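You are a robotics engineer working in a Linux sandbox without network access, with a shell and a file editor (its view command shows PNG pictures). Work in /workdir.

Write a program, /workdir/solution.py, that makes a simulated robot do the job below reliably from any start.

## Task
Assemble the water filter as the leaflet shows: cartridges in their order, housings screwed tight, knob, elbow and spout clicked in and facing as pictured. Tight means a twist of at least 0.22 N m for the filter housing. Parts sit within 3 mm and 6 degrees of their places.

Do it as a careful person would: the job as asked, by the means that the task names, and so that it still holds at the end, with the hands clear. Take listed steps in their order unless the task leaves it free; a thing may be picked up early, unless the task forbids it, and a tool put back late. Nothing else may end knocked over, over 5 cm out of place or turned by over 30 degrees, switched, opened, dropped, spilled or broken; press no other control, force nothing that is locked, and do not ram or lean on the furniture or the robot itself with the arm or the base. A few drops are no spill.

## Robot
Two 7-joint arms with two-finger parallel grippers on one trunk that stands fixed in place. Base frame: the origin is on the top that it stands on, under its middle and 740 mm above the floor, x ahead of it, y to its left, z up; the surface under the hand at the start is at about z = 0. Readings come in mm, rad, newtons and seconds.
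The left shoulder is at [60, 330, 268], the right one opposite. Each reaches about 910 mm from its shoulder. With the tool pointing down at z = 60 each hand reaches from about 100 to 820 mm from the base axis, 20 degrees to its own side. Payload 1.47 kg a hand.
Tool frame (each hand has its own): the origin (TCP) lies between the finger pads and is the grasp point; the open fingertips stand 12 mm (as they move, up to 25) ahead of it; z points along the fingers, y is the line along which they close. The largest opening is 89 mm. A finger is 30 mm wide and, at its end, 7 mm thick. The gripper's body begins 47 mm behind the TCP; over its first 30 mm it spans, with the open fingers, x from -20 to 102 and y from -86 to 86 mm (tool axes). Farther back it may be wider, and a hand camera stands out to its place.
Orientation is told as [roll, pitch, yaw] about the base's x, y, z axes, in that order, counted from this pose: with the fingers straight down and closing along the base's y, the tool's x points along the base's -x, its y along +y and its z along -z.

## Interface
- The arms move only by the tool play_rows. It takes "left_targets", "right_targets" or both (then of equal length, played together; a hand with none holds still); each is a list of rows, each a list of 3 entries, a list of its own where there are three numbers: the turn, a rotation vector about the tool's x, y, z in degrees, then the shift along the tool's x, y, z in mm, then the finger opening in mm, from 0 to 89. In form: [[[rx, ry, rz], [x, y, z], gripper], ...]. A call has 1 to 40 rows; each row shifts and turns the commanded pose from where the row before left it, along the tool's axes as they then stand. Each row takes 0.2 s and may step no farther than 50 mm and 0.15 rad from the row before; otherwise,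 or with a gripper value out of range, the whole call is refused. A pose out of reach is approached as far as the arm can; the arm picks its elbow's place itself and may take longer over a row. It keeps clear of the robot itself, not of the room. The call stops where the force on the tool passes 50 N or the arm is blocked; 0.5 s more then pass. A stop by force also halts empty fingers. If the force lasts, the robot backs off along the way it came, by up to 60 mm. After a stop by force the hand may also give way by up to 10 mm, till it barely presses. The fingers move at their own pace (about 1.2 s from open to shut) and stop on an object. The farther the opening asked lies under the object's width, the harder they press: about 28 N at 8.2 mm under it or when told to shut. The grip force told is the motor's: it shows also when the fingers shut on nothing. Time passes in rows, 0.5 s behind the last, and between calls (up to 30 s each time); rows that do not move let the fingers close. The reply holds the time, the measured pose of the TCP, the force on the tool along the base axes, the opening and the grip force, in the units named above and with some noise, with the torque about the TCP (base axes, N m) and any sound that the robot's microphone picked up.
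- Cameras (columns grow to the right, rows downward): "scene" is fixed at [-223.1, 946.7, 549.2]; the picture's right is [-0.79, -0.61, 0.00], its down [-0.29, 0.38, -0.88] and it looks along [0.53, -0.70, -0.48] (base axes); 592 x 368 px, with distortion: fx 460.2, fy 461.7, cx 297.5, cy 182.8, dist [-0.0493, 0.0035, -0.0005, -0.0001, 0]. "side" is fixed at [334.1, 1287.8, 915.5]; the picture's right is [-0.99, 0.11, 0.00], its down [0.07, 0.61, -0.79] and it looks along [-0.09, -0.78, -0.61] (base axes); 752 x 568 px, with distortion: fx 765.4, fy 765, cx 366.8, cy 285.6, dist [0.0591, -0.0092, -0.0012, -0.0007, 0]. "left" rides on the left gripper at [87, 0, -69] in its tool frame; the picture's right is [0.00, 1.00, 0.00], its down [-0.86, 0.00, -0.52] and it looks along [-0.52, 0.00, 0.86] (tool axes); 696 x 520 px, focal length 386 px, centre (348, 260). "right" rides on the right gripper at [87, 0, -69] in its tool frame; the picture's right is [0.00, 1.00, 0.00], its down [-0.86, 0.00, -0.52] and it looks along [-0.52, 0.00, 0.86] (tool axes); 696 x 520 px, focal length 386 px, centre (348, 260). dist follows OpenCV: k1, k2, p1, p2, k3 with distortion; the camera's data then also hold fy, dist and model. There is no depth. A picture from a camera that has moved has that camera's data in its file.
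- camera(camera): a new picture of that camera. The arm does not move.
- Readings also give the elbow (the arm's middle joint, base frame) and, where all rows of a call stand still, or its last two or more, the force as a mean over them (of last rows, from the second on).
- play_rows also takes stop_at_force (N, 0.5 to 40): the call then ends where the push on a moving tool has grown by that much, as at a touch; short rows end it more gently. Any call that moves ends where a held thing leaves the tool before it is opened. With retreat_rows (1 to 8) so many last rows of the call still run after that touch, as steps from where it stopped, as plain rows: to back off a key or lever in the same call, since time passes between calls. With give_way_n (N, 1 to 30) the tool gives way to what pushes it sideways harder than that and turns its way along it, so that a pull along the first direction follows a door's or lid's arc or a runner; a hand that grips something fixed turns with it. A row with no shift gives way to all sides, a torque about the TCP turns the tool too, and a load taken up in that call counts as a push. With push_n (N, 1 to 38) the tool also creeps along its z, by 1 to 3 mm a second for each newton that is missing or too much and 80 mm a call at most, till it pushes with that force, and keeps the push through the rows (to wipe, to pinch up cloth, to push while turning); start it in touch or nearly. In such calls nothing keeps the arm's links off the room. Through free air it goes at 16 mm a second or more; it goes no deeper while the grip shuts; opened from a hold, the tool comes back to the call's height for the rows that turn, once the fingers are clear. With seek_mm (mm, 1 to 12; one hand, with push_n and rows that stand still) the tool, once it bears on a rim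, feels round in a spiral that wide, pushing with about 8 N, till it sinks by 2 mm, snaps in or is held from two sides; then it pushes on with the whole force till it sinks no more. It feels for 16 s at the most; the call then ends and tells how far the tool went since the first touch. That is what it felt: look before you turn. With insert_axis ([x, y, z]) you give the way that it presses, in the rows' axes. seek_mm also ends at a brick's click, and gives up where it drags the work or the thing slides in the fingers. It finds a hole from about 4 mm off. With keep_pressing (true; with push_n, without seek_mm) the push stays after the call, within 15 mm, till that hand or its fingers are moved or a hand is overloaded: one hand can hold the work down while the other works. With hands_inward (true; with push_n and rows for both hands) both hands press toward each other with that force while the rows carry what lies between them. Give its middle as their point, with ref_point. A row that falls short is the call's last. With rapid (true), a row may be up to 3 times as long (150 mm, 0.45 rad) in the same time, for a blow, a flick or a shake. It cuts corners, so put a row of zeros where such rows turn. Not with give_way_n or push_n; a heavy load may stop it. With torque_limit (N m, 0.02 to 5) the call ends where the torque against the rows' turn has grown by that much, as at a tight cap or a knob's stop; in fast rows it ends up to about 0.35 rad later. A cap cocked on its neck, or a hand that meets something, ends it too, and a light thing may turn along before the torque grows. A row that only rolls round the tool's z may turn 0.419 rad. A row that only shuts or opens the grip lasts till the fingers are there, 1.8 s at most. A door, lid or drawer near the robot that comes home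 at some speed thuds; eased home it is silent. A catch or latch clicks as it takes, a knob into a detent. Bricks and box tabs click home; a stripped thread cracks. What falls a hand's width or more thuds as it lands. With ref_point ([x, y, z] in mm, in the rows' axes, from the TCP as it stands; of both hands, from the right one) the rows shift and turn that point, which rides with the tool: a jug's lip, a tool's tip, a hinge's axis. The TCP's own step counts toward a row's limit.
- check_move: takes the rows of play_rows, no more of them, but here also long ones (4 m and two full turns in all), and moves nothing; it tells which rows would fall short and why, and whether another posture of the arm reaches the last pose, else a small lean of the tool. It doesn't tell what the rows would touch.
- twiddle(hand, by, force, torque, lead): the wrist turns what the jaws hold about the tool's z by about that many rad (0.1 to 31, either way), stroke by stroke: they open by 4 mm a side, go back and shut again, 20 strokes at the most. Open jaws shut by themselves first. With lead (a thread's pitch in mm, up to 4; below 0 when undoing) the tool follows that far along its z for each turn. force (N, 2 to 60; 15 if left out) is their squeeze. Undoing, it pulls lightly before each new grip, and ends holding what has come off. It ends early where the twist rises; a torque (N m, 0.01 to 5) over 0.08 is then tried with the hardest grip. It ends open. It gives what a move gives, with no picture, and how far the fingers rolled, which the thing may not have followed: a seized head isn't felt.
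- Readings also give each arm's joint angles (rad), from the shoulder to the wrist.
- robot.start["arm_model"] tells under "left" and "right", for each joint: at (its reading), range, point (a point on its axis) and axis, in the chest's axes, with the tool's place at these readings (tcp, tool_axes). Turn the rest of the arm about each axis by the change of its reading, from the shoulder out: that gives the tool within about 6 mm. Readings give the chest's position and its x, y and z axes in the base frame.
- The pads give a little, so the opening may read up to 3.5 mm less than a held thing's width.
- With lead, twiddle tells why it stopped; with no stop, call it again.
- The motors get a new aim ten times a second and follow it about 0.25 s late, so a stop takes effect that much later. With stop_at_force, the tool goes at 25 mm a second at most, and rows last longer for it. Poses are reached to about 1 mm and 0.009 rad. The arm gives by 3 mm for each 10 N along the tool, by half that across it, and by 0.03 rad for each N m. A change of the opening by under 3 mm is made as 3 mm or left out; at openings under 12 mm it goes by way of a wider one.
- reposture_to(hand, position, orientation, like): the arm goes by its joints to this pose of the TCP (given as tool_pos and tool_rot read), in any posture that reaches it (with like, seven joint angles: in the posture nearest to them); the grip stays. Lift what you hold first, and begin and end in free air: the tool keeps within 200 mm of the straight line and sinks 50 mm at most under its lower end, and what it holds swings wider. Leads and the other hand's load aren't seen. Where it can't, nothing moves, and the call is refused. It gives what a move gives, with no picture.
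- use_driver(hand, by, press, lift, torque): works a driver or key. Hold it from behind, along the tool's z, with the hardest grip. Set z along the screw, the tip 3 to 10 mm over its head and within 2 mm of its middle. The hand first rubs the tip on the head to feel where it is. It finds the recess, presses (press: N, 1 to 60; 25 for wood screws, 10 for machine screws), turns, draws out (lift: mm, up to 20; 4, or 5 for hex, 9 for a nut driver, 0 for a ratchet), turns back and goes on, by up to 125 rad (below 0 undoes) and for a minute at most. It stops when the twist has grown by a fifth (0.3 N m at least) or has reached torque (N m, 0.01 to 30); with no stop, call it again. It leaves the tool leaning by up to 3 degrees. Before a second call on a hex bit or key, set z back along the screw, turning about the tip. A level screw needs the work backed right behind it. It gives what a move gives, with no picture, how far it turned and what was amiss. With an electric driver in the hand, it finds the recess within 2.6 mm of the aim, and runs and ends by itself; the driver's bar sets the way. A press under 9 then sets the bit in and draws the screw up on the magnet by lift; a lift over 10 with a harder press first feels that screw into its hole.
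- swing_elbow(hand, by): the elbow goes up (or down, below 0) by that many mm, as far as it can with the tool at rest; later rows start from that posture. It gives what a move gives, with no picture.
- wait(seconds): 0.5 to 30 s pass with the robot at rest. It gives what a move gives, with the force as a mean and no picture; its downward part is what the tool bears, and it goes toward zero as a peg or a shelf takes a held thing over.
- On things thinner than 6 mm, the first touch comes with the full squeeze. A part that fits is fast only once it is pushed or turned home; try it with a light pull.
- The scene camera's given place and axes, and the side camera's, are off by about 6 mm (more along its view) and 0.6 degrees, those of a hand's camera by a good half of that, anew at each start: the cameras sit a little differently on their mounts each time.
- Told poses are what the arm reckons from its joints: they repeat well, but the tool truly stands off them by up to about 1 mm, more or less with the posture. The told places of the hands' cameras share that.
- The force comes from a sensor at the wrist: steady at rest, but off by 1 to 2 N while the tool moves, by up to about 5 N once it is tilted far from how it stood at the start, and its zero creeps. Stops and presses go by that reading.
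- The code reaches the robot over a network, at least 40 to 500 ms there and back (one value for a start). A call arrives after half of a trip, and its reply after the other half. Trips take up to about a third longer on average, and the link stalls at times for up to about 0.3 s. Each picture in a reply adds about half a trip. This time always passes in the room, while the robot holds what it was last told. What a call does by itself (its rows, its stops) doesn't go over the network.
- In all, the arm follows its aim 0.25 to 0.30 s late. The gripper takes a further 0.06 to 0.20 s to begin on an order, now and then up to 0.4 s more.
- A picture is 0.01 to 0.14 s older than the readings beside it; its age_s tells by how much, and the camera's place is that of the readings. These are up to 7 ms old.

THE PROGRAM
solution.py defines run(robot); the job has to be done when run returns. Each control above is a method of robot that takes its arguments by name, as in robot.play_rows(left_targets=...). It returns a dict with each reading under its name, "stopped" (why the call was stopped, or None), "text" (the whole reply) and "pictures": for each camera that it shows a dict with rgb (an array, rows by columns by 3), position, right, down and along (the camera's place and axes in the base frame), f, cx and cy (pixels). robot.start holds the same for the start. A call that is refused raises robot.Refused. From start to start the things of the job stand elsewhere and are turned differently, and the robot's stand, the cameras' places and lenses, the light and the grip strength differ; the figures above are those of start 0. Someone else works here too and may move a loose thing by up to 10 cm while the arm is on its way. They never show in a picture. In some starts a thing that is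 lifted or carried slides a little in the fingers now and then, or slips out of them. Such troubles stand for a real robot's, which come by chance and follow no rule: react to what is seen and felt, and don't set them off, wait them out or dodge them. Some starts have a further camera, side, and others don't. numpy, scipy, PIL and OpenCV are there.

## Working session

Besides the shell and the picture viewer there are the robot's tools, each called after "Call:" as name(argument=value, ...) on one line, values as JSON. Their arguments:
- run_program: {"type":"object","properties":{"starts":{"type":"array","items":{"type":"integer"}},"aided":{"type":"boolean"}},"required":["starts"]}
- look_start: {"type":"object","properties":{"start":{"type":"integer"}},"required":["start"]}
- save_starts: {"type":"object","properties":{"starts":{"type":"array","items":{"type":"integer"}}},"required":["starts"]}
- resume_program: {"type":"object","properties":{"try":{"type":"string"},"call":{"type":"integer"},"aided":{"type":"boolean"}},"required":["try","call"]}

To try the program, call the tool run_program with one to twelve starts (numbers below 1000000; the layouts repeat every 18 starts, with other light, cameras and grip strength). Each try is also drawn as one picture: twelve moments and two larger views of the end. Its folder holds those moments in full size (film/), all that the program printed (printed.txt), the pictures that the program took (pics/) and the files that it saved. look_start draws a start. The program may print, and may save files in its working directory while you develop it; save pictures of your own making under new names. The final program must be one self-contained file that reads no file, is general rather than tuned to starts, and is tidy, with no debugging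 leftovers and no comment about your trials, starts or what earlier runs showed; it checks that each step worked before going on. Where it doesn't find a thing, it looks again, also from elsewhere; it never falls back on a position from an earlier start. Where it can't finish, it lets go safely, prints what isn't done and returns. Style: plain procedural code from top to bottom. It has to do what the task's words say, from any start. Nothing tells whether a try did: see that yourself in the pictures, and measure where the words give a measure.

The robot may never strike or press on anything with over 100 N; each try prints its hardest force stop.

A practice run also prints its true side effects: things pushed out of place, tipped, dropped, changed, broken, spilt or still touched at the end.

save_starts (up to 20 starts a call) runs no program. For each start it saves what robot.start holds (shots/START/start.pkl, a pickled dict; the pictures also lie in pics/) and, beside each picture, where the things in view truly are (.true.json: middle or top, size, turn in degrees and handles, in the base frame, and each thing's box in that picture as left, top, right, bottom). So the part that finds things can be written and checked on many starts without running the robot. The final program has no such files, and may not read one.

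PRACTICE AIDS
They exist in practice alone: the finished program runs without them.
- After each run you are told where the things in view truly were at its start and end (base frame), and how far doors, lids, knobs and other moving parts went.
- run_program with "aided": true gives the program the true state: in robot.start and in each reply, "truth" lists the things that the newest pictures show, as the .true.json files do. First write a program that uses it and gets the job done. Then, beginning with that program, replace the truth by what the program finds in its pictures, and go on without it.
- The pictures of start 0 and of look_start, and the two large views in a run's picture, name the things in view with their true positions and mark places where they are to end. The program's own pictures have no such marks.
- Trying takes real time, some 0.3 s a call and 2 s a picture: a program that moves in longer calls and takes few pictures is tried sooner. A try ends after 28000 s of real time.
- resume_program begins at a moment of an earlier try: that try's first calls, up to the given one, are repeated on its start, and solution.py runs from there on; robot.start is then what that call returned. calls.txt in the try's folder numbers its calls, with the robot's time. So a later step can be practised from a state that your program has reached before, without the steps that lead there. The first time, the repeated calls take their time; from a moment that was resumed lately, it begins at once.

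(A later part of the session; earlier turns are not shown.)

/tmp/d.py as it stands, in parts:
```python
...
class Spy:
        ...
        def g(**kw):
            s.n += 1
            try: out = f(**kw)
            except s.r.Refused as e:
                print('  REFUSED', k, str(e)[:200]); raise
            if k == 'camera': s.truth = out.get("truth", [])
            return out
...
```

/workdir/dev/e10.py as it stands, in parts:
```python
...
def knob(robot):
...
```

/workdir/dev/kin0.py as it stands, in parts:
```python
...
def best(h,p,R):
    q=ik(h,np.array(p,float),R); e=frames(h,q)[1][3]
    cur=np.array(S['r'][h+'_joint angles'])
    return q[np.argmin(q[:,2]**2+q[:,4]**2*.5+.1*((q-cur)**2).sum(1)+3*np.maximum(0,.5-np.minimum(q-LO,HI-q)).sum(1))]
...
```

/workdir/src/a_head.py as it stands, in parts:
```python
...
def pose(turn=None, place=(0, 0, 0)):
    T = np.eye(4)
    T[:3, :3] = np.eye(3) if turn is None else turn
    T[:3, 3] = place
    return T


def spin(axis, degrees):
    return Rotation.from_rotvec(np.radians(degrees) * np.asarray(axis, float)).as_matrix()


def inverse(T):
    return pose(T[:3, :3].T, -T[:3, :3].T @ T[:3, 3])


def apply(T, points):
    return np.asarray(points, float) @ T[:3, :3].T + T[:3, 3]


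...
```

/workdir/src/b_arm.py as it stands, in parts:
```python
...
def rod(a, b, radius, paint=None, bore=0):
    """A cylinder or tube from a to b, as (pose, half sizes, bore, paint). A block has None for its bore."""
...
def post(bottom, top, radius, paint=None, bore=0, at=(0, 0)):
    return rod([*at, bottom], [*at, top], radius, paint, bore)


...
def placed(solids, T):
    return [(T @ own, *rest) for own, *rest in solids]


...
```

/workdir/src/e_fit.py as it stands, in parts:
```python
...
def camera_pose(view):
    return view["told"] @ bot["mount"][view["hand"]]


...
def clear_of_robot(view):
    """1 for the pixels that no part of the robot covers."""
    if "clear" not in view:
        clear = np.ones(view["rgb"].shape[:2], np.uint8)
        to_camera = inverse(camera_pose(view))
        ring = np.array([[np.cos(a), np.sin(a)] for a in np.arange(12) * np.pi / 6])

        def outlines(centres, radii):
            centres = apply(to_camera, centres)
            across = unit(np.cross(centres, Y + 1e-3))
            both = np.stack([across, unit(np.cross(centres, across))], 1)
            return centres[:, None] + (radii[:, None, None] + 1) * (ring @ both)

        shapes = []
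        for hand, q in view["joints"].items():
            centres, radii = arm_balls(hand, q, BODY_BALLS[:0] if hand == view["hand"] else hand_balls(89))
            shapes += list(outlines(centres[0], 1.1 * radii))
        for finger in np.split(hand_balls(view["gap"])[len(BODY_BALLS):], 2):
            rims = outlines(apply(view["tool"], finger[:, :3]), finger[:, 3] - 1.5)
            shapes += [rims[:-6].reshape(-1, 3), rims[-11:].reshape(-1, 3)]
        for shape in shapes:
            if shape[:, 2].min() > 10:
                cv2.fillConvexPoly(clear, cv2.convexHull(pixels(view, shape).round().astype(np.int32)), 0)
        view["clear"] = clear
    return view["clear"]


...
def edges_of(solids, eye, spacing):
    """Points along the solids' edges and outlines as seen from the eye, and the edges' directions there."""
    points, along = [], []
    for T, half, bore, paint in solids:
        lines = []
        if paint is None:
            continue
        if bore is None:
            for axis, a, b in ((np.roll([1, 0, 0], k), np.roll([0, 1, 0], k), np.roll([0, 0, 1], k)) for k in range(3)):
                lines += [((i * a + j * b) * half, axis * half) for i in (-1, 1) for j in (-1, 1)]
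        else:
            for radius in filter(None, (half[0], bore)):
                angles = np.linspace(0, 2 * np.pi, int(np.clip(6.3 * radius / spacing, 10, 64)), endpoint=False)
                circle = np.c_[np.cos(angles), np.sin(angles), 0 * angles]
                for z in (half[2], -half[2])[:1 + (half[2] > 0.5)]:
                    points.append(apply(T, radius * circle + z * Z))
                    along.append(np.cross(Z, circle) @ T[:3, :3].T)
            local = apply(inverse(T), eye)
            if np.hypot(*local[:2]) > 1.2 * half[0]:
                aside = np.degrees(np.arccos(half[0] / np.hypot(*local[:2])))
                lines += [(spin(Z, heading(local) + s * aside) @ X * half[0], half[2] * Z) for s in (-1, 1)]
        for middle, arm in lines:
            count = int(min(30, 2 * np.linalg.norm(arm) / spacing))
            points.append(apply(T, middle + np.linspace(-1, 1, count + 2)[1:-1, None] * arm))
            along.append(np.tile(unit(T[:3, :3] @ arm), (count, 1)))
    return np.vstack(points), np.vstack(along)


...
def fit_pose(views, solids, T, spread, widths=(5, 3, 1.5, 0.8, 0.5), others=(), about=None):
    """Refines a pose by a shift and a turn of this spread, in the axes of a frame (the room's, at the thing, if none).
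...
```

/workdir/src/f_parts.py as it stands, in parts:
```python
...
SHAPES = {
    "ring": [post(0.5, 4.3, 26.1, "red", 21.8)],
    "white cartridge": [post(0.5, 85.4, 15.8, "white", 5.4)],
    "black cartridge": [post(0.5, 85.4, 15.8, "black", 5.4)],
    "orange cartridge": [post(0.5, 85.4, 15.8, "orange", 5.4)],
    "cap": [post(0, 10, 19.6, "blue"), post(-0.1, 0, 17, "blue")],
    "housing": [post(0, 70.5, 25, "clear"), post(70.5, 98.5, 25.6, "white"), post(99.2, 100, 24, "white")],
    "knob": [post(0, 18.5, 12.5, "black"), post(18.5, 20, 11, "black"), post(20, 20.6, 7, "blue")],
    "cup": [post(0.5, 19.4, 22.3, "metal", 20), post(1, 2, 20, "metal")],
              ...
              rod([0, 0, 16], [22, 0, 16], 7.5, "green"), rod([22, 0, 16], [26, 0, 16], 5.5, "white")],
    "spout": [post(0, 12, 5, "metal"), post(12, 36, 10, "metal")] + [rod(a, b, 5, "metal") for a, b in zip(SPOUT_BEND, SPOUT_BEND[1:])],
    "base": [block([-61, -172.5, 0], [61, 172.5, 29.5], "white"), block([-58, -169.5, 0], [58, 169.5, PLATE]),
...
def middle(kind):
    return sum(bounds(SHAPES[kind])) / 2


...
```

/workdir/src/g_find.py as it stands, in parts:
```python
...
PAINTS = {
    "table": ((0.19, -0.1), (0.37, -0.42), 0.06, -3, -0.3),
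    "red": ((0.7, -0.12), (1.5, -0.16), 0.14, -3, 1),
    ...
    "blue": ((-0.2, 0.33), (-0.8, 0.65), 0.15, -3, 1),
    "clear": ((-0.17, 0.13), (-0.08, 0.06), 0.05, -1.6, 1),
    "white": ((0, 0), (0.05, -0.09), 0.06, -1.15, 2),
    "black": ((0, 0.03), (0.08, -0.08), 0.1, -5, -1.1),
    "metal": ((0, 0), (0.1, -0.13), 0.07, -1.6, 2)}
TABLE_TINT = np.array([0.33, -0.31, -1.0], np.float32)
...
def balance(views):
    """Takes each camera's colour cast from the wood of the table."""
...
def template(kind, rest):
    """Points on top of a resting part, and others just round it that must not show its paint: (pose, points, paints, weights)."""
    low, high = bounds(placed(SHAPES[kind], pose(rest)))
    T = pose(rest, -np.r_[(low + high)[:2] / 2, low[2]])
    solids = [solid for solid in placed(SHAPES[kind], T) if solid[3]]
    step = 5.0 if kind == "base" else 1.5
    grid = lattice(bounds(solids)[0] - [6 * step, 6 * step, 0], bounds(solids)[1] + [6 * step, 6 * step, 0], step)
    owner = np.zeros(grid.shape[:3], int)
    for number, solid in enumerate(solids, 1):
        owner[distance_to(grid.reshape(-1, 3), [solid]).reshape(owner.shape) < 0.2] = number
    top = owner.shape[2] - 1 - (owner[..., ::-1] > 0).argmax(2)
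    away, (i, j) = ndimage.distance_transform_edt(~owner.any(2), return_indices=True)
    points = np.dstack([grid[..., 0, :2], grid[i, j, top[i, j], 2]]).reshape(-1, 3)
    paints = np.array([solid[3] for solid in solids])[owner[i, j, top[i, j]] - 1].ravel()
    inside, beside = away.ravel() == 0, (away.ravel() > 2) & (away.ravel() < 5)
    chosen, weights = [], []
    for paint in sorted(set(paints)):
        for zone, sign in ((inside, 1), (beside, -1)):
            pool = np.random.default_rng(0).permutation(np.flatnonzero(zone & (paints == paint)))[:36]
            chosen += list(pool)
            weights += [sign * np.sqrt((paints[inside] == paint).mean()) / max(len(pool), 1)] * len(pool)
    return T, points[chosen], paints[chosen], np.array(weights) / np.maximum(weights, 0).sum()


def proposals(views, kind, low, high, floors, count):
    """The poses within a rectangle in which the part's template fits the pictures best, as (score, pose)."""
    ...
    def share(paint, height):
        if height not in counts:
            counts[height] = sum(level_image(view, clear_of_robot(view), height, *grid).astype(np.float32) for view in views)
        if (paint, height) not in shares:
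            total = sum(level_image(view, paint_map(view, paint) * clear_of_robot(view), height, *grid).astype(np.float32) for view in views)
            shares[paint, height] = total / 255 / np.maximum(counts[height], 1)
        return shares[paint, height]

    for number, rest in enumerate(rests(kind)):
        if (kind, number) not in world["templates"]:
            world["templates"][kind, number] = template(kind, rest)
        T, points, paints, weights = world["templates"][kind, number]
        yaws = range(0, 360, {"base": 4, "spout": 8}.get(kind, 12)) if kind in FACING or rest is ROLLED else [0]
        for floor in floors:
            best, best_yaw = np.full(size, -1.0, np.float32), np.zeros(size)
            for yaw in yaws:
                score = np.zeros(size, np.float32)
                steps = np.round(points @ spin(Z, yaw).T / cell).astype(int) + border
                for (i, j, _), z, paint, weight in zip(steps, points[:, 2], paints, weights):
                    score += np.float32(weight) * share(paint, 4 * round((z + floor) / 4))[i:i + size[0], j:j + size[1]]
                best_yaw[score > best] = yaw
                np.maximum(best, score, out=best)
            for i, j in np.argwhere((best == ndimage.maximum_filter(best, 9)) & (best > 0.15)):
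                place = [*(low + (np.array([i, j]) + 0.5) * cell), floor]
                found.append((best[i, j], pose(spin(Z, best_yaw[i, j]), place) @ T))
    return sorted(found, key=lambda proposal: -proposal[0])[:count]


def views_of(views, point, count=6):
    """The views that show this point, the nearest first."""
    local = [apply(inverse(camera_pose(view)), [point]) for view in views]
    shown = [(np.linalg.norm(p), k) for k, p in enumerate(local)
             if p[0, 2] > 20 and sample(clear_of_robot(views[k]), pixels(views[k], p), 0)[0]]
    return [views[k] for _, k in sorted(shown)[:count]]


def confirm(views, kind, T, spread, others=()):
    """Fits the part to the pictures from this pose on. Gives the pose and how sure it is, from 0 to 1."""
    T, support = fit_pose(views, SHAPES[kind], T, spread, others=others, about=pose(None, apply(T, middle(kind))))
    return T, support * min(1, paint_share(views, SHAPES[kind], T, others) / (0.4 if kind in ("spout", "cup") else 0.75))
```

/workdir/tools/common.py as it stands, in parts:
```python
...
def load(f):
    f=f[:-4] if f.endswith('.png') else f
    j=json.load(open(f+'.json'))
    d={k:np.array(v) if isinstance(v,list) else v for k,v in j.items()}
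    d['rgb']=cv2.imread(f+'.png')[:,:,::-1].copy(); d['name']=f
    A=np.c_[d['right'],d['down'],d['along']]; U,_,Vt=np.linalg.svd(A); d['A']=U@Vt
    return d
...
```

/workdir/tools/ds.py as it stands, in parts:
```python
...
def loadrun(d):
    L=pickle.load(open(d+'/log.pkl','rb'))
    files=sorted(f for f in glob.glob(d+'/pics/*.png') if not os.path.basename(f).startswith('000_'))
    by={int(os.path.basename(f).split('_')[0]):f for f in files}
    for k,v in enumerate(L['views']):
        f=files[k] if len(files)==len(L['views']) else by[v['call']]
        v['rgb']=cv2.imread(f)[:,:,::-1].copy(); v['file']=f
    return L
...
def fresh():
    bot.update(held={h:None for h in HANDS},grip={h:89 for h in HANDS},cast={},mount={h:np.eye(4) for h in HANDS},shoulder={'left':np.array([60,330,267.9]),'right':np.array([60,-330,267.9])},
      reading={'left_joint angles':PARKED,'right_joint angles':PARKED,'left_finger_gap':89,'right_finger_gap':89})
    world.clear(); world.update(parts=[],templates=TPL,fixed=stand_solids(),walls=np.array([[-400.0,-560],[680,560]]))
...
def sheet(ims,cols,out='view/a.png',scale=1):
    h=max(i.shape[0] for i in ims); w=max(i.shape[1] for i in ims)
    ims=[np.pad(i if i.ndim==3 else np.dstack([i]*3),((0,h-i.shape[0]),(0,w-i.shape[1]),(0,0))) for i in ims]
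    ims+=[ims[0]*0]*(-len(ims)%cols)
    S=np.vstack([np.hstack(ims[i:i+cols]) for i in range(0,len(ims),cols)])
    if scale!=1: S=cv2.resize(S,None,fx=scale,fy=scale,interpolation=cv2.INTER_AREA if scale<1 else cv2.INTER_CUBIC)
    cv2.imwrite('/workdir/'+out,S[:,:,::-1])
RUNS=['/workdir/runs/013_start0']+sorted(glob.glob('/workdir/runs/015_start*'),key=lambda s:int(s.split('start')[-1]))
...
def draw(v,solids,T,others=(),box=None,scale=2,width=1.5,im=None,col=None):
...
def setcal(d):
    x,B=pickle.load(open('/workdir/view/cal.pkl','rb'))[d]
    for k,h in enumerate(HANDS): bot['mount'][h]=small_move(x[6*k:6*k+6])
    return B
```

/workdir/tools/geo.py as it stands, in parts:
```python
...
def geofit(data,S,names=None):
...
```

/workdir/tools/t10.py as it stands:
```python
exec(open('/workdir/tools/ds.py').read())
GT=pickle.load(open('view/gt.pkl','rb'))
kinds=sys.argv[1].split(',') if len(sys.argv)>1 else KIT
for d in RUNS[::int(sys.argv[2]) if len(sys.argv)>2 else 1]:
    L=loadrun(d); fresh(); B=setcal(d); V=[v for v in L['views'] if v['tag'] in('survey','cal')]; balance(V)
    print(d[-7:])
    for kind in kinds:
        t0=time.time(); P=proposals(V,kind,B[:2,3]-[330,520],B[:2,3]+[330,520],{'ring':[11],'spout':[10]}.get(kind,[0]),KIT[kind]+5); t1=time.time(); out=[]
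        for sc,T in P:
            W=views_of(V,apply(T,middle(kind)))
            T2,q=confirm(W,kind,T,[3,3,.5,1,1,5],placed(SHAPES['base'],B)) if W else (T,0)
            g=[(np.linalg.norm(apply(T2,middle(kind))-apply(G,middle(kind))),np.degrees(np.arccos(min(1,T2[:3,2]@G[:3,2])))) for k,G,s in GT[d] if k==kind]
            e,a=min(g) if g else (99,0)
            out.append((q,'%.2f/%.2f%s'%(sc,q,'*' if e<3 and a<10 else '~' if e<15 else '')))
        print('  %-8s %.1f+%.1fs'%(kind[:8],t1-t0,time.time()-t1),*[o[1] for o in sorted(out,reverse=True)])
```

View /workdir/view/a.png

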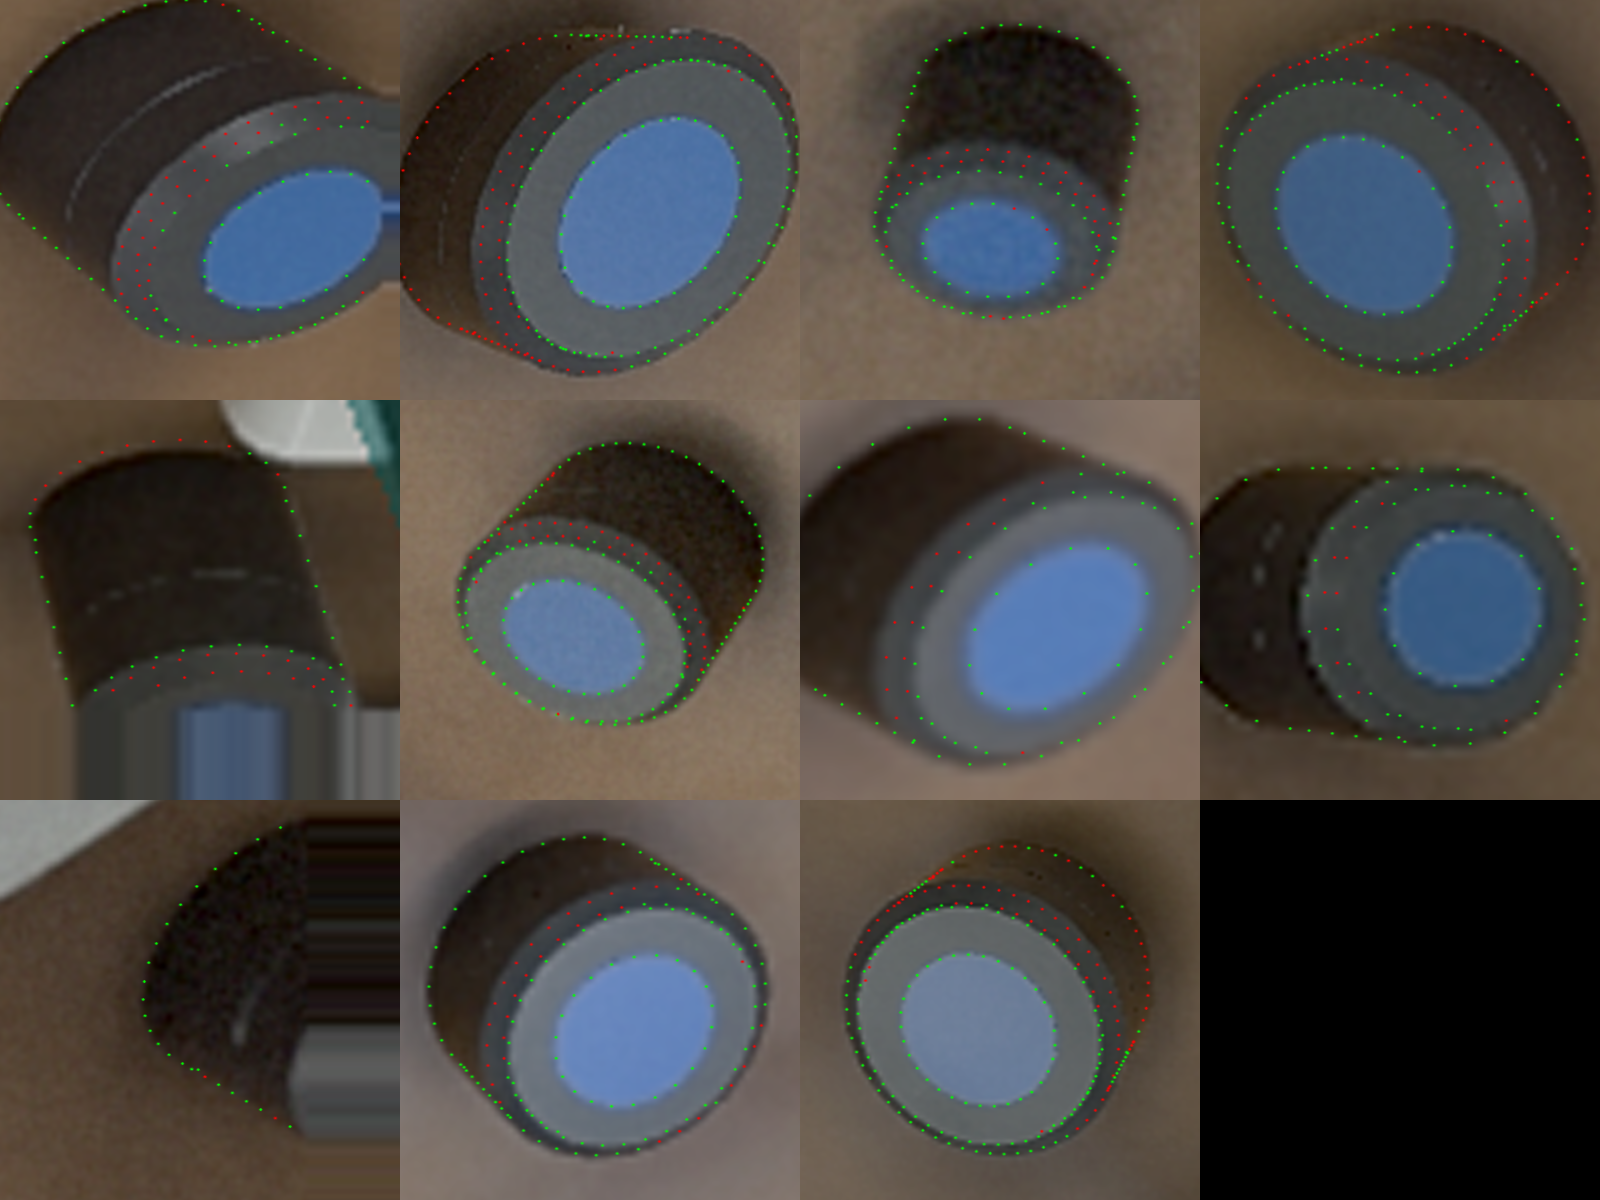

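```bash
cd /workdir && python - <<'E'
s=open('src/f_parts.py').read()
s=s.replace('''[post(0, 18.5, 12.5, "black"), post(18.5, 20, 11, "black"), post(20, 20.6, 7, "blue")]''','''[post(0.3, 17.6, 12.8, "glossy"), post(19.2, 20, 11, "metal"), post(19.6, 20.4, 7, "blue")]''')
open('src/f_parts.py','w').write(s)
s=open('src/g_find.py').read()
s=s.replace('''"table": ((0.19, -0.1), (0.37, -0.42), 0.06, -3, -0.3),''','''"table": ((0.21, -0.12), (0.38, -0.41), 0.075, -3, -0.3),''')
s=s.replace('''"clear": ((-0.17, 0.13), (-0.08, 0.06), 0.05, -1.6, 1),''','''"clear": ((-0.17, 0.13), (0.06, -0.04), 0.06, -1.8, 1),''')
s=s.replace('''    "metal":''','''    "glossy": ((0, 0.03), (0.3, -0.3), 0.13, -5, -1.35),
    "metal":''')
s=s.replace('''            best, best_yaw =''','''            best, best_yaw =''')
s=s.replace('''            for i, j in np.argwhere((best == ndimage.maximum_filter(best, 9)) & (best > 0.15)):
                place = [*(low + (np.array([i, j]) + 0.5) * cell), floor]
                found.append((best[i, j], pose(spin(Z, best_yaw[i, j]), place) @ T))
    return sorted(found, key=lambda proposal: -proposal[0])[:count]''','''            peaks = np.argwhere((best == ndimage.maximum_filter(best, 9)) & (best > 0.15))
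            for i, j in sorted(peaks, key=lambda peak: -best[tuple(peak)])[:count]:
                place = [*(low + (np.array([i, j]) + 0.5) * cell), floor]
                found.append((best[i, j], pose(spin(Z, best_yaw[i, j]), place) @ T))
    return found''')
open('src/g_find.py','w').write(s)
E
cat > /tmp/s.py <<'E'
__name__='x'
exec(open('/workdir/tools/geo.py').read())
K=pickle.load(open('view/knob.pkl','rb')); GT=pickle.load(open('view/gt.pkl','rb')); D=[]
for d in RUNS:
    L=loadrun(d); fresh(); B=setcal(d); W=views_of(L['views'],K[d][:3,3],4)
    T,s=fit_pose(W,SHAPES['knob'],K[d],[3,3,.1,.1,.1,1]); print(round(s,2),end=' ')
    GT[d]=[g for g in GT[d] if g[0]!='knob']+[('knob',T,s)]
    for v in W:
        T2,s=fit_pose([v],SHAPES['knob'],T,[.5,.5,.2,.1,.1,1],(1,.5)); D.append((v,inverse(camera_pose(v))@T2))
pickle.dump(GT,open('view/gt.pkl','wb'))
fresh(); geofit(D,SHAPES['knob'])
E
python /tmp/s.py
sed -i "s/\*\[o\[1\] for o in sorted(out,reverse=True)\])/*[o[1] for o in sorted(out,reverse=True)][:KIT[kind]+3])/; s/out.append((q,'%.2f\/%.2f%s'%(sc,q,/out.append((q,'%.2f#%d\/%.2f%s'%(sc,sum(s2>sc and abs(T3[2,2]-T[2,2])<.1 for s2,T3 in P),q,/; s/KIT\[kind\]+5)/KIT[kind]+9)/" tools/t10.py
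python tools/t10.py "white cartridge,housing,knob,cup,elbow,spout" 2
```

```text
0.92 0.79 0.87 0.82 0.82 0.92 0.87 0.58 0.71 0.95 0.93 0 at [-0.    0.01  8.95] ends [ 0.38 17.82] r 12.87 in 0.00 d [-0.    0.01  0.22  0.07  0.    0.08] 2436 ok 0.82
1 at [ 0.01 -0.01 19.6 ] ends [19.2  20.09] r 11.01 in 0.00 d [ 0.01 -0.01  0.09  0.01  0.    0.  ] 1001 ok 0.73
2 at [-0.03 -0.   20.  ] ends [19.6 20.3] r 7.15 in 0.00 d [-0.03 -0.   -0.1   0.15  0.    0.  ] 626 ok 0.93
_start0
  white ca 0.5+0.6s 0.67#0/0.94* 0.57#8/0.31 0.58#6/0.31 0.68#0/0.30
  housing  0.8+1.1s 0.32#3/0.75* 0.33#2/0.62* 0.37#1/0.48* 0.32#4/0.40 0.32#5/0.35 0.37#0/0.24
  knob     1.0+1.4s 0.55#0/0.75* 0.45#0/0.43 0.32#4/0.34 0.38#1/0.32
  cup      0.4+1.4s 0.78#0/0.92~ 0.63#0/0.88* 0.61#1/0.41 0.63#2/0.41
  elbow    0.9+1.4s 0.78#0/0.79* 0.64#2/0.44 0.67#1/0.43~ 0.57#3/0.38~
  spout    1.4+1.6s 0.51#7/0.32 0.39#4/0.24 0.36#15/0.23 0.35#17/0.20
_start3
  white ca 0.5+0.7s 0.80#0/0.83* 0.68#2/0.36 0.45#6/0.34 0.65#3/0.33
  housing  0.6+1.4s 0.31#3/0.66* 0.34#1/0.49* 0.35#0/0.45* 0.31#4/0.38 0.37#8/0.33 0.31#2/0.23
  knob     1.0+1.2s 0.56#0/0.67* 0.29#7/0.42 0.34#1/0.38 0.31#4/0.38
  cup      0.4+1.2s 0.82#0/0.88~ 0.69#0/0.84* 0.65#8/0.49 0.66#5/0.49
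  elbow    0.9+0.7s 0.78#0/0.68* 0.70#1/0.44 0.69#2/0.42~ 0.43#0/0.42
  spout    0.9+0.7s 0.58#3/0.53* 0.59#2/0.42 0.56#6/0.40 0.42#5/0.35
_start5
  white ca 0.5+0.7s 0.79#0/0.88* 0.58#4/0.32 0.60#3/0.29 0.55#8/0.29
  housing  0.6+1.5s 0.56#0/0.55* 0.34#0/0.47* 0.30#5/0.39* 0.31#1/0.33 0.47#2/0.21 0.27#8/0.15
  knob     1.0+1.3s 0.49#0/0.68* 0.29#5/0.48~ 0.36#1/0.40 0.31#5/0.31
  cup      0.3+1.5s 0.82#0/0.89~ 0.65#0/0.85* 0.58#9/0.50 0.66#2/0.41
  elbow    0.9+1.0s 0.75#0/0.75* 0.66#1/0.43~ 0.66#2/0.40 0.18#19/0.38
  spout    0.8+1.2s 0.63#0/0.52~ 0.55#5/0.39 0.34#17/0.28 0.36#12/0.26
_start8
  white ca 0.5+0.7s 0.78#0/0.93* 0.66#0/0.36 0.61#1/0.31 0.61#2/0.29
  housing  0.6+1.6s 0.34#1/0.60 0.34#2/0.26~ 0.37#4/0.24 0.31#4/0.23 0.30#8/0.22~ 0.30#10/0.19
  knob     1.0+1.3s 0.47#0/0.69* 0.44#0/0.48 0.35#3/0.35 0.39#0/0.25
  cup      0.4+1.4s 0.79#0/0.91~ 0.66#0/0.88* 0.63#8/0.47 0.63#9/0.47
  elbow    1.0+1.3s 0.81#0/0.84* 0.41#0/0.47~ 0.68#1/0.38~ 0.19#11/0.18
  spout    0.9+1.9s 0.49#9/0.55* 0.63#0/0.44 0.56#5/0.39 0.51#7/0.36
start10
  white ca 0.6+0.6s 0.79#0/0.86* 0.72#0/0.58 0.58#9/0.41 0.64#1/0.38
  housing  0.6+1.5s 0.34#2/0.65* 0.37#0/0.62* 0.35#1/0.42* 0.51#0/0.37 0.33#5/0.36 0.33#4/0.31
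  knob     1.0+1.2s 0.46#0/0.73* 0.42#0/0.39 0.36#0/0.33 0.41#1/0.32
  cup      0.4+1.2s 0.83#0/0.72~ 0.64#0/0.67* 0.76#0/0.60 0.56#1/0.37
  elbow    0.9+1.1s 0.66#0/0.44~ 0.63#1/0.38~ 0.45#0/0.37~ 0.53#2/0.35
  spout    0.9+1.7s 0.55#5/0.47* 0.61#2/0.42 0.71#0/0.38 0.41#2/0.28
start15
  white ca 0.5+0.7s 0.72#0/0.98* 0.58#9/0.29 0.39#4/0.26 0.58#8/0.24
  housing  0.6+1.1s 0.34#1/0.63* 0.32#4/0.60~ 0.34#0/0.38* 0.33#2/0.37 0.47#3/0.33 0.31#5/0.27
  knob     1.0+1.4s 0.61#0/0.71* 0.28#6/0.47~ 0.38#0/0.38 0.34#2/0.31
  cup      0.4+1.5s 0.82#0/0.88~ 0.68#0/0.86* 0.49#6/0.48 0.66#4/0.41~
  elbow    0.9+0.8s 0.72#0/0.70* 0.59#2/0.35 0.61#1/0.35~ 0.53#3/0.32~
  spout    0.8+1.5s 0.65#0/0.59* 0.62#1/0.36 0.41#5/0.28 0.59#2/0.25
```

```bash
cd /workdir && python - <<'E'
s=open('src/g_find.py').read()
s=s.replace("shares[paint, height] = total / 255 / np.maximum(counts[height], 1)","shares[paint, height] = (total / 255 / np.maximum(counts[height], 1)) ** (PW if kind != 'spout' else PS)")
s=s.replace("(away.ravel() > 2) & (away.ravel() < 5)","(away.ravel() > 2) & (away.ravel() < 6)")
s=s.replace("6 * step, 6 * step","7 * step, 7 * step")
open('src/g_find.py','w').write(s)
E
sed -i 's/^kinds=/PW=float(sys.argv[3]);PS=float(sys.argv[4])\nkinds=/' tools/t10.py
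python tools/t10.py "housing,spout" 1 3 1 > /tmp/a.txt & python tools/t10.py "housing,spout" 1 2 2 > /tmp/b.txt; wait; grep hous /tmp/a.txt; echo; grep hous /tmp/b.txt; grep spo /tmp/a.txt; echo;  grep spo /tmp/b.txt
```

```text
  housing  1.7+1.1s 0.34#3/0.75* 0.32#6/0.61* 0.36#1/0.48* 0.35#2/0.40 0.34#4/0.35 0.54#3/0.27
  housing  0.8+1.3s 0.35#0/0.63* 0.34#4/0.57* 0.34#1/0.52* 0.28#9/0.40 0.34#3/0.31 0.59#1/0.27
  housing  0.8+1.2s 0.36#0/0.66* 0.35#2/0.48* 0.33#5/0.45* 0.33#4/0.37 0.26#11/0.36 0.54#4/0.29
  housing  0.8+1.3s 0.32#4/0.69* 0.26#11/0.31~ 0.27#9/0.27 0.33#3/0.26~ 0.28#7/0.24 0.34#2/0.20
  housing  0.8+1.3s 0.31#4/0.60* 0.75#0/0.55* 0.35#0/0.47* 0.34#1/0.33 0.34#2/0.27 0.57#2/0.18
  housing  0.8+1.2s 0.36#1/0.69* 0.35#4/0.66* 0.35#3/0.63* 0.26#9/0.34 0.49#7/0.33 0.60#1/0.28
  housing  0.8+1.4s 0.35#3/0.69* 0.34#4/0.61* 0.35#1/0.60 0.35#0/0.47* 0.29#8/0.43 0.27#11/0.38
  housing  0.8+1.4s 0.74#0/0.64* 0.34#0/0.50* 0.47#6/0.44 0.27#9/0.36 0.28#7/0.32 0.33#2/0.27
  housing  0.9+1.5s 0.34#4/0.65* 0.35#2/0.62* 0.35#3/0.42* 0.29#8/0.39 0.52#1/0.37 0.27#10/0.36
  housing  0.9+1.4s 0.33#4/0.70* 0.34#2/0.69* 0.33#3/0.60* 0.32#5/0.42 0.35#0/0.41 0.34#1/0.31
  housing  0.9+1.1s 0.35#0/0.60* 0.34#3/0.59~ 0.44#11/0.38 0.33#4/0.37 0.61#0/0.33 0.34#2/0.27

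  housing  1.6+1.3s 0.33#3/0.75* 0.32#5/0.62* 0.37#1/0.48* 0.35#2/0.40 0.33#4/0.34 0.48#8/0.28
  housing  0.8+1.3s 0.35#0/0.63* 0.33#5/0.57* 0.34#2/0.52* 0.26#10/0.40 0.28#6/0.40 0.34#3/0.31
  housing  0.9+1.2s 0.36#0/0.66* 0.35#2/0.49* 0.34#3/0.45* 0.34#4/0.38 0.27#9/0.36 0.54#1/0.29
  housing  0.8+1.2s 0.30#6/0.69* 0.32#3/0.26~ 0.25#10/0.24 0.33#2/0.20 0.36#0/0.19 0.35#1/0.18
  housing  0.9+1.5s 0.30#4/0.63* 0.71#0/0.55* 0.35#0/0.47* 0.26#10/0.41 0.26#11/0.36 0.35#1/0.33
  housing  0.9+1.3s 0.36#2/0.69* 0.35#4/0.66* 0.36#0/0.64* 0.26#6/0.34 0.45#9/0.33 0.59#1/0.28
  housing  0.8+1.5s 0.35#2/0.69* 0.34#4/0.61* 0.36#0/0.60 0.36#1/0.47* 0.29#9/0.43 0.26#11/0.38
  housing  0.9+1.4s 0.67#0/0.64* 0.34#0/0.50* 0.43#8/0.44 0.26#7/0.36 0.27#6/0.32 0.34#3/0.31*
  housing  0.9+1.5s 0.35#4/0.65* 0.36#0/0.62* 0.36#2/0.42* 0.28#7/0.39 0.36#1/0.36 0.33#5/0.31
  housing  0.9+1.6s 0.32#4/0.70* 0.34#1/0.69* 0.33#3/0.60* 0.35#0/0.41 0.27#10/0.40 0.34#2/0.31
  housing  0.9+1.2s 0.35#0/0.60* 0.34#3/0.59~ 0.33#5/0.37 0.61#0/0.33 0.34#2/0.27 0.26#9/0.21
  spout    2.8+1.3s 0.55#4/0.54* 0.37#10/0.33 0.54#5/0.31 0.36#14/0.27
  spout    1.1+0.4s 0.61#3/0.50* 0.60#4/0.47 0.50#1/0.31 0.46#4/0.29
  spout    1.0+0.7s 0.62#1/0.53* 0.59#3/0.47 0.37#19/0.37 0.54#0/0.31
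  spout    1.0+0.5s 0.65#3/0.54* 0.60#6/0.36 0.59#8/0.23 0.63#4/0.21
  spout    1.0+1.2s 0.63#2/0.52~ 0.55#6/0.42 0.59#3/0.37 0.38#14/0.22
  spout    1.0+1.0s 0.57#5/0.45 0.56#7/0.42 0.56#6/0.35 0.58#4/0.33
  spout    1.0+1.4s 0.55#7/0.55* 0.58#5/0.44 0.59#2/0.41 0.58#4/0.34
  spout    1.0+0.9s 0.57#5/0.60* 0.66#0/0.39 0.58#4/0.34 0.54#7/0.30
  spout    1.1+1.1s 0.58#3/0.47 0.55#4/0.37 0.49#0/0.31 0.60#2/0.27
  spout    1.1+0.7s 0.56#8/0.41~ 0.67#0/0.35 0.52#1/0.31 0.46#7/0.30
  spout    1.1+1.2s 0.66#0/0.59* 0.57#5/0.45 0.36#16/0.28 0.64#1/0.28

  spout    2.7+1.4s 0.51#7/0.54* 0.51#9/0.31 0.41#7/0.31 0.39#12/0.30
  spout    1.1+0.4s 0.60#3/0.47 0.40#16/0.31 0.51#1/0.31 0.45#6/0.29
  spout    1.0+0.5s 0.57#4/0.53* 0.57#3/0.47 0.56#9/0.37 0.55#0/0.31
  spout    1.1+0.5s 0.58#8/0.55* 0.58#5/0.36 0.57#9/0.25 0.59#4/0.23
  spout    1.0+1.4s 0.54#8/0.52~ 0.57#4/0.42 0.62#2/0.34 0.45#5/0.29
  spout    1.1+1.3s 0.58#6/0.45 0.55#8/0.42 0.63#1/0.39 0.57#7/0.30
  spout    1.1+1.2s 0.54#9/0.55* 0.58#3/0.44 0.58#4/0.41 0.63#0/0.34
  spout    1.1+1.0s 0.64#2/0.39 0.54#6/0.36 0.57#4/0.34 0.53#9/0.33
  spout    1.1+0.8s 0.52#6/0.37 0.61#2/0.36 0.52#1/0.31 0.51#7/0.27
  spout    1.1+0.7s 0.58#8/0.57* 0.58#7/0.44 0.67#0/0.35 0.45#7/0.30
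  spout    1.2+1.5s 0.58#6/0.59* 0.56#8/0.45 0.36#18/0.32 0.64#0/0.28
```

```bash
cd /workdir && python - <<'E'
s=open('src/e_fit.py').read()
s=s.replace('''if "clear" not in view:''','''if "unmasked" not in view:''').replace('''view["clear"] = clear''','''view["unmasked"] = clear''').replace('''return view["clear"]''','''return view["unmasked"]''')
s=s.replace("for radius in filter(None, (half[0], bore)):","for radius in filter(None, (half[0], bore)) if paint != \"chrome\" else ():")
s=s.replace("count = int(min(30, 2 * np.linalg.norm(arm) / spacing))","count = int(min(40, 2 * np.linalg.norm(arm) / spacing))")
s=s.replace("    points, along = [], []\n","    points, along = [np.zeros((0, 3))], [np.zeros((0, 3))]\n")
open('src/e_fit.py','w').write(s)
s=open('src/f_parts.py').read()
s=s.replace('rod(a, b, 5, "metal") for','rod(a, b, 5, "chrome") for')
open('src/f_parts.py','w').write(s)
s=open('src/g_find.py').read()
s=s.replace('''    "metal": ((0, 0), (0.1, -0.13), 0.07, -1.6, 2)}''','''    "metal": ((0, 0), (0.1, -0.13), 0.07, -1.6, 2),
    "chrome": ((0, 0), (0.14, -0.18), 0.07, -1.6, 2)}''')
open('src/g_find.py','w').write(s)
E
python tools/t10.py "housing,spout" 1 3 1 > /tmp/a.txt & python tools/t10.py "housing,spout" 1 2 2 > /tmp/b.txt; wait; grep hous /tmp/a.txt; grep spo /tmp/a.txt; echo;  grep spo /tmp/b.txt
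```

```text
  housing  2.0+1.6s 0.88#0/0.81* 0.82#1/0.80* 0.74#2/0.79* 0.47#8/0.36 0.46#11/0.36 0.47#10/0.35
  housing  1.2+1.7s 0.84#2/0.75* 0.87#0/0.73* 0.85#1/0.72* 0.48#9/0.46 0.52#4/0.28 0.45#2/0.28
  housing  1.1+1.8s 0.79#2/0.76* 0.83#1/0.74* 0.83#0/0.68* 0.50#7/0.34 0.54#3/0.32 0.54#4/0.29
  housing  1.1+2.1s 0.72#2/0.75* 0.81#1/0.74* 0.88#0/0.71* 0.50#7/0.43 0.50#8/0.32 0.44#4/0.29
  housing  1.1+2.1s 0.79#1/0.73* 0.90#0/0.71* 0.75#0/0.59* 0.61#0/0.53~ 0.49#8/0.36 0.43#5/0.29
  housing  1.2+2.2s 0.90#0/0.80* 0.86#2/0.77* 0.86#1/0.75* 0.49#7/0.36 0.47#8/0.32 0.46#3/0.32
  housing  1.2+2.6s 0.82#1/0.80* 0.85#0/0.73* 0.79#2/0.71* 0.47#10/0.39 0.41#2/0.35 0.47#11/0.32
  housing  1.1+2.4s 0.79#1/0.67* 0.74#0/0.64* 0.80#0/0.61* 0.68#0/0.56~ 0.47#8/0.45 0.47#6/0.44
  housing  1.1+2.4s 0.87#1/0.75* 0.90#0/0.68* 0.85#2/0.68* 0.47#11/0.46 0.49#8/0.42 0.52#1/0.37
  housing  1.1+1.9s 0.78#2/0.81* 0.80#1/0.81* 0.86#0/0.80* 0.46#10/0.42 0.65#3/0.36 0.41#5/0.26
  housing  1.1+1.8s 0.79#1/0.78* 0.85#0/0.76~ 0.75#2/0.72* 0.47#9/0.43 0.44#11/0.38 0.34#10/0.35
  spout    2.9+1.5s 0.50#1/0.69* 0.37#12/0.55 0.48#3/0.33 0.51#0/0.32
  spout    1.7+0.7s 0.55#5/0.60 0.62#1/0.58* 0.56#2/0.53 0.54#7/0.50
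  spout    1.7+0.6s 0.55#2/0.66 0.51#7/0.63 0.61#1/0.60* 0.53#5/0.54
  spout    1.7+0.4s 0.69#0/0.65* 0.57#2/0.59 0.54#5/0.41 0.60#1/0.32
  spout    1.7+1.3s 0.58#1/0.75* 0.52#4/0.63 0.54#3/0.55 0.56#2/0.43
  spout    1.8+1.5s 0.35#15/0.50 0.57#3/0.46* 0.58#1/0.36 0.58#2/0.34
  spout    1.7+1.6s 0.53#1/0.50 0.58#0/0.42 0.51#3/0.36 0.48#5/0.32
  spout    1.7+1.3s 0.36#18/0.73 0.60#0/0.66 0.54#2/0.63* 0.49#5/0.48
  spout    1.7+1.5s 0.53#3/0.58* 0.47#7/0.45 0.72#0/0.43 0.68#1/0.37
  spout    1.6+0.6s 0.50#8/0.68* 0.54#3/0.49 0.58#2/0.37 0.53#4/0.35
  spout    1.7+1.4s 0.70#0/0.64* 0.34#19/0.45 0.63#1/0.37 0.36#11/0.25

  spout    3.0+1.6s 0.49#2/0.69* 0.45#8/0.36 0.46#5/0.33 0.51#1/0.32
  spout    1.6+0.8s 0.59#1/0.61* 0.55#3/0.60 0.54#4/0.53 0.56#2/0.50
  spout    1.7+0.6s 0.61#1/0.60* 0.55#3/0.59 0.53#5/0.54 0.50#9/0.51
  spout    1.6+0.4s 0.67#0/0.65* 0.58#1/0.59 0.57#2/0.43 0.56#3/0.41
  spout    1.6+1.3s 0.52#2/0.75* 0.52#3/0.55 0.47#8/0.55 0.59#1/0.43
  spout    1.7+1.7s 0.53#4/0.46* 0.57#2/0.34 0.45#1/0.28 0.49#7/0.27
  spout    1.7+1.5s 0.54#3/0.74 0.56#0/0.42 0.54#2/0.40 0.52#5/0.27
  spout    1.7+1.3s 0.38#12/0.73 0.57#0/0.66 0.47#9/0.63* 0.54#2/0.50
  spout    1.7+1.5s 0.48#7/0.58* 0.70#0/0.43 0.67#1/0.37 0.49#5/0.34
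  spout    1.6+0.6s 0.53#4/0.49 0.54#3/0.48~ 0.63#0/0.38 0.56#2/0.37
  spout    1.7+1.4s 0.59#1/0.64* 0.38#12/0.39 0.66#0/0.37 0.50#8/0.29
```

```bash
cd /workdir && cat > /tmp/s.py <<'E'
exec(open('/workdir/tools/ds.py').read())
PW=3;PS=1; ims=[]; GT=pickle.load(open('view/gt.pkl','rb'))
for d in (RUNS[2],RUNS[5],RUNS[6],RUNS[7]):
    L=loadrun(d); fresh(); B=setcal(d); V=[v for v in L['views'] if v['tag'] in('survey','cal')]; balance(V); kind='spout'
    P=proposals(V,kind,B[:2,3]-[330,520],B[:2,3]+[330,520],[10],10); out=[]
    G=[g[1] for g in GT[d] if g[0]=='spout'][0]
    for sc,T in [(9,G)]+P:
        W=views_of(V,apply(T,middle(kind)))
        if W: out.append((sc,*confirm(W,kind,T,[3,3,.5,1,1,5],placed(SHAPES['base'],B)),W))
    for sc,T,q,W in [out[0]]+sorted(out[1:],key=lambda o:-o[2])[:3]:
        im=draw(W[0],SHAPES[kind],T,box=400,scale=1.3); cv2.putText(im,'%.2f %.2f n%d z%.0f'%(sc,q,len(W),T[2,2]),(5,20),0,.6,(255,255,0),2); ims.append(im)
sheet(ims,4)
E
python /tmp/s.py
```

```text
(no output)
```

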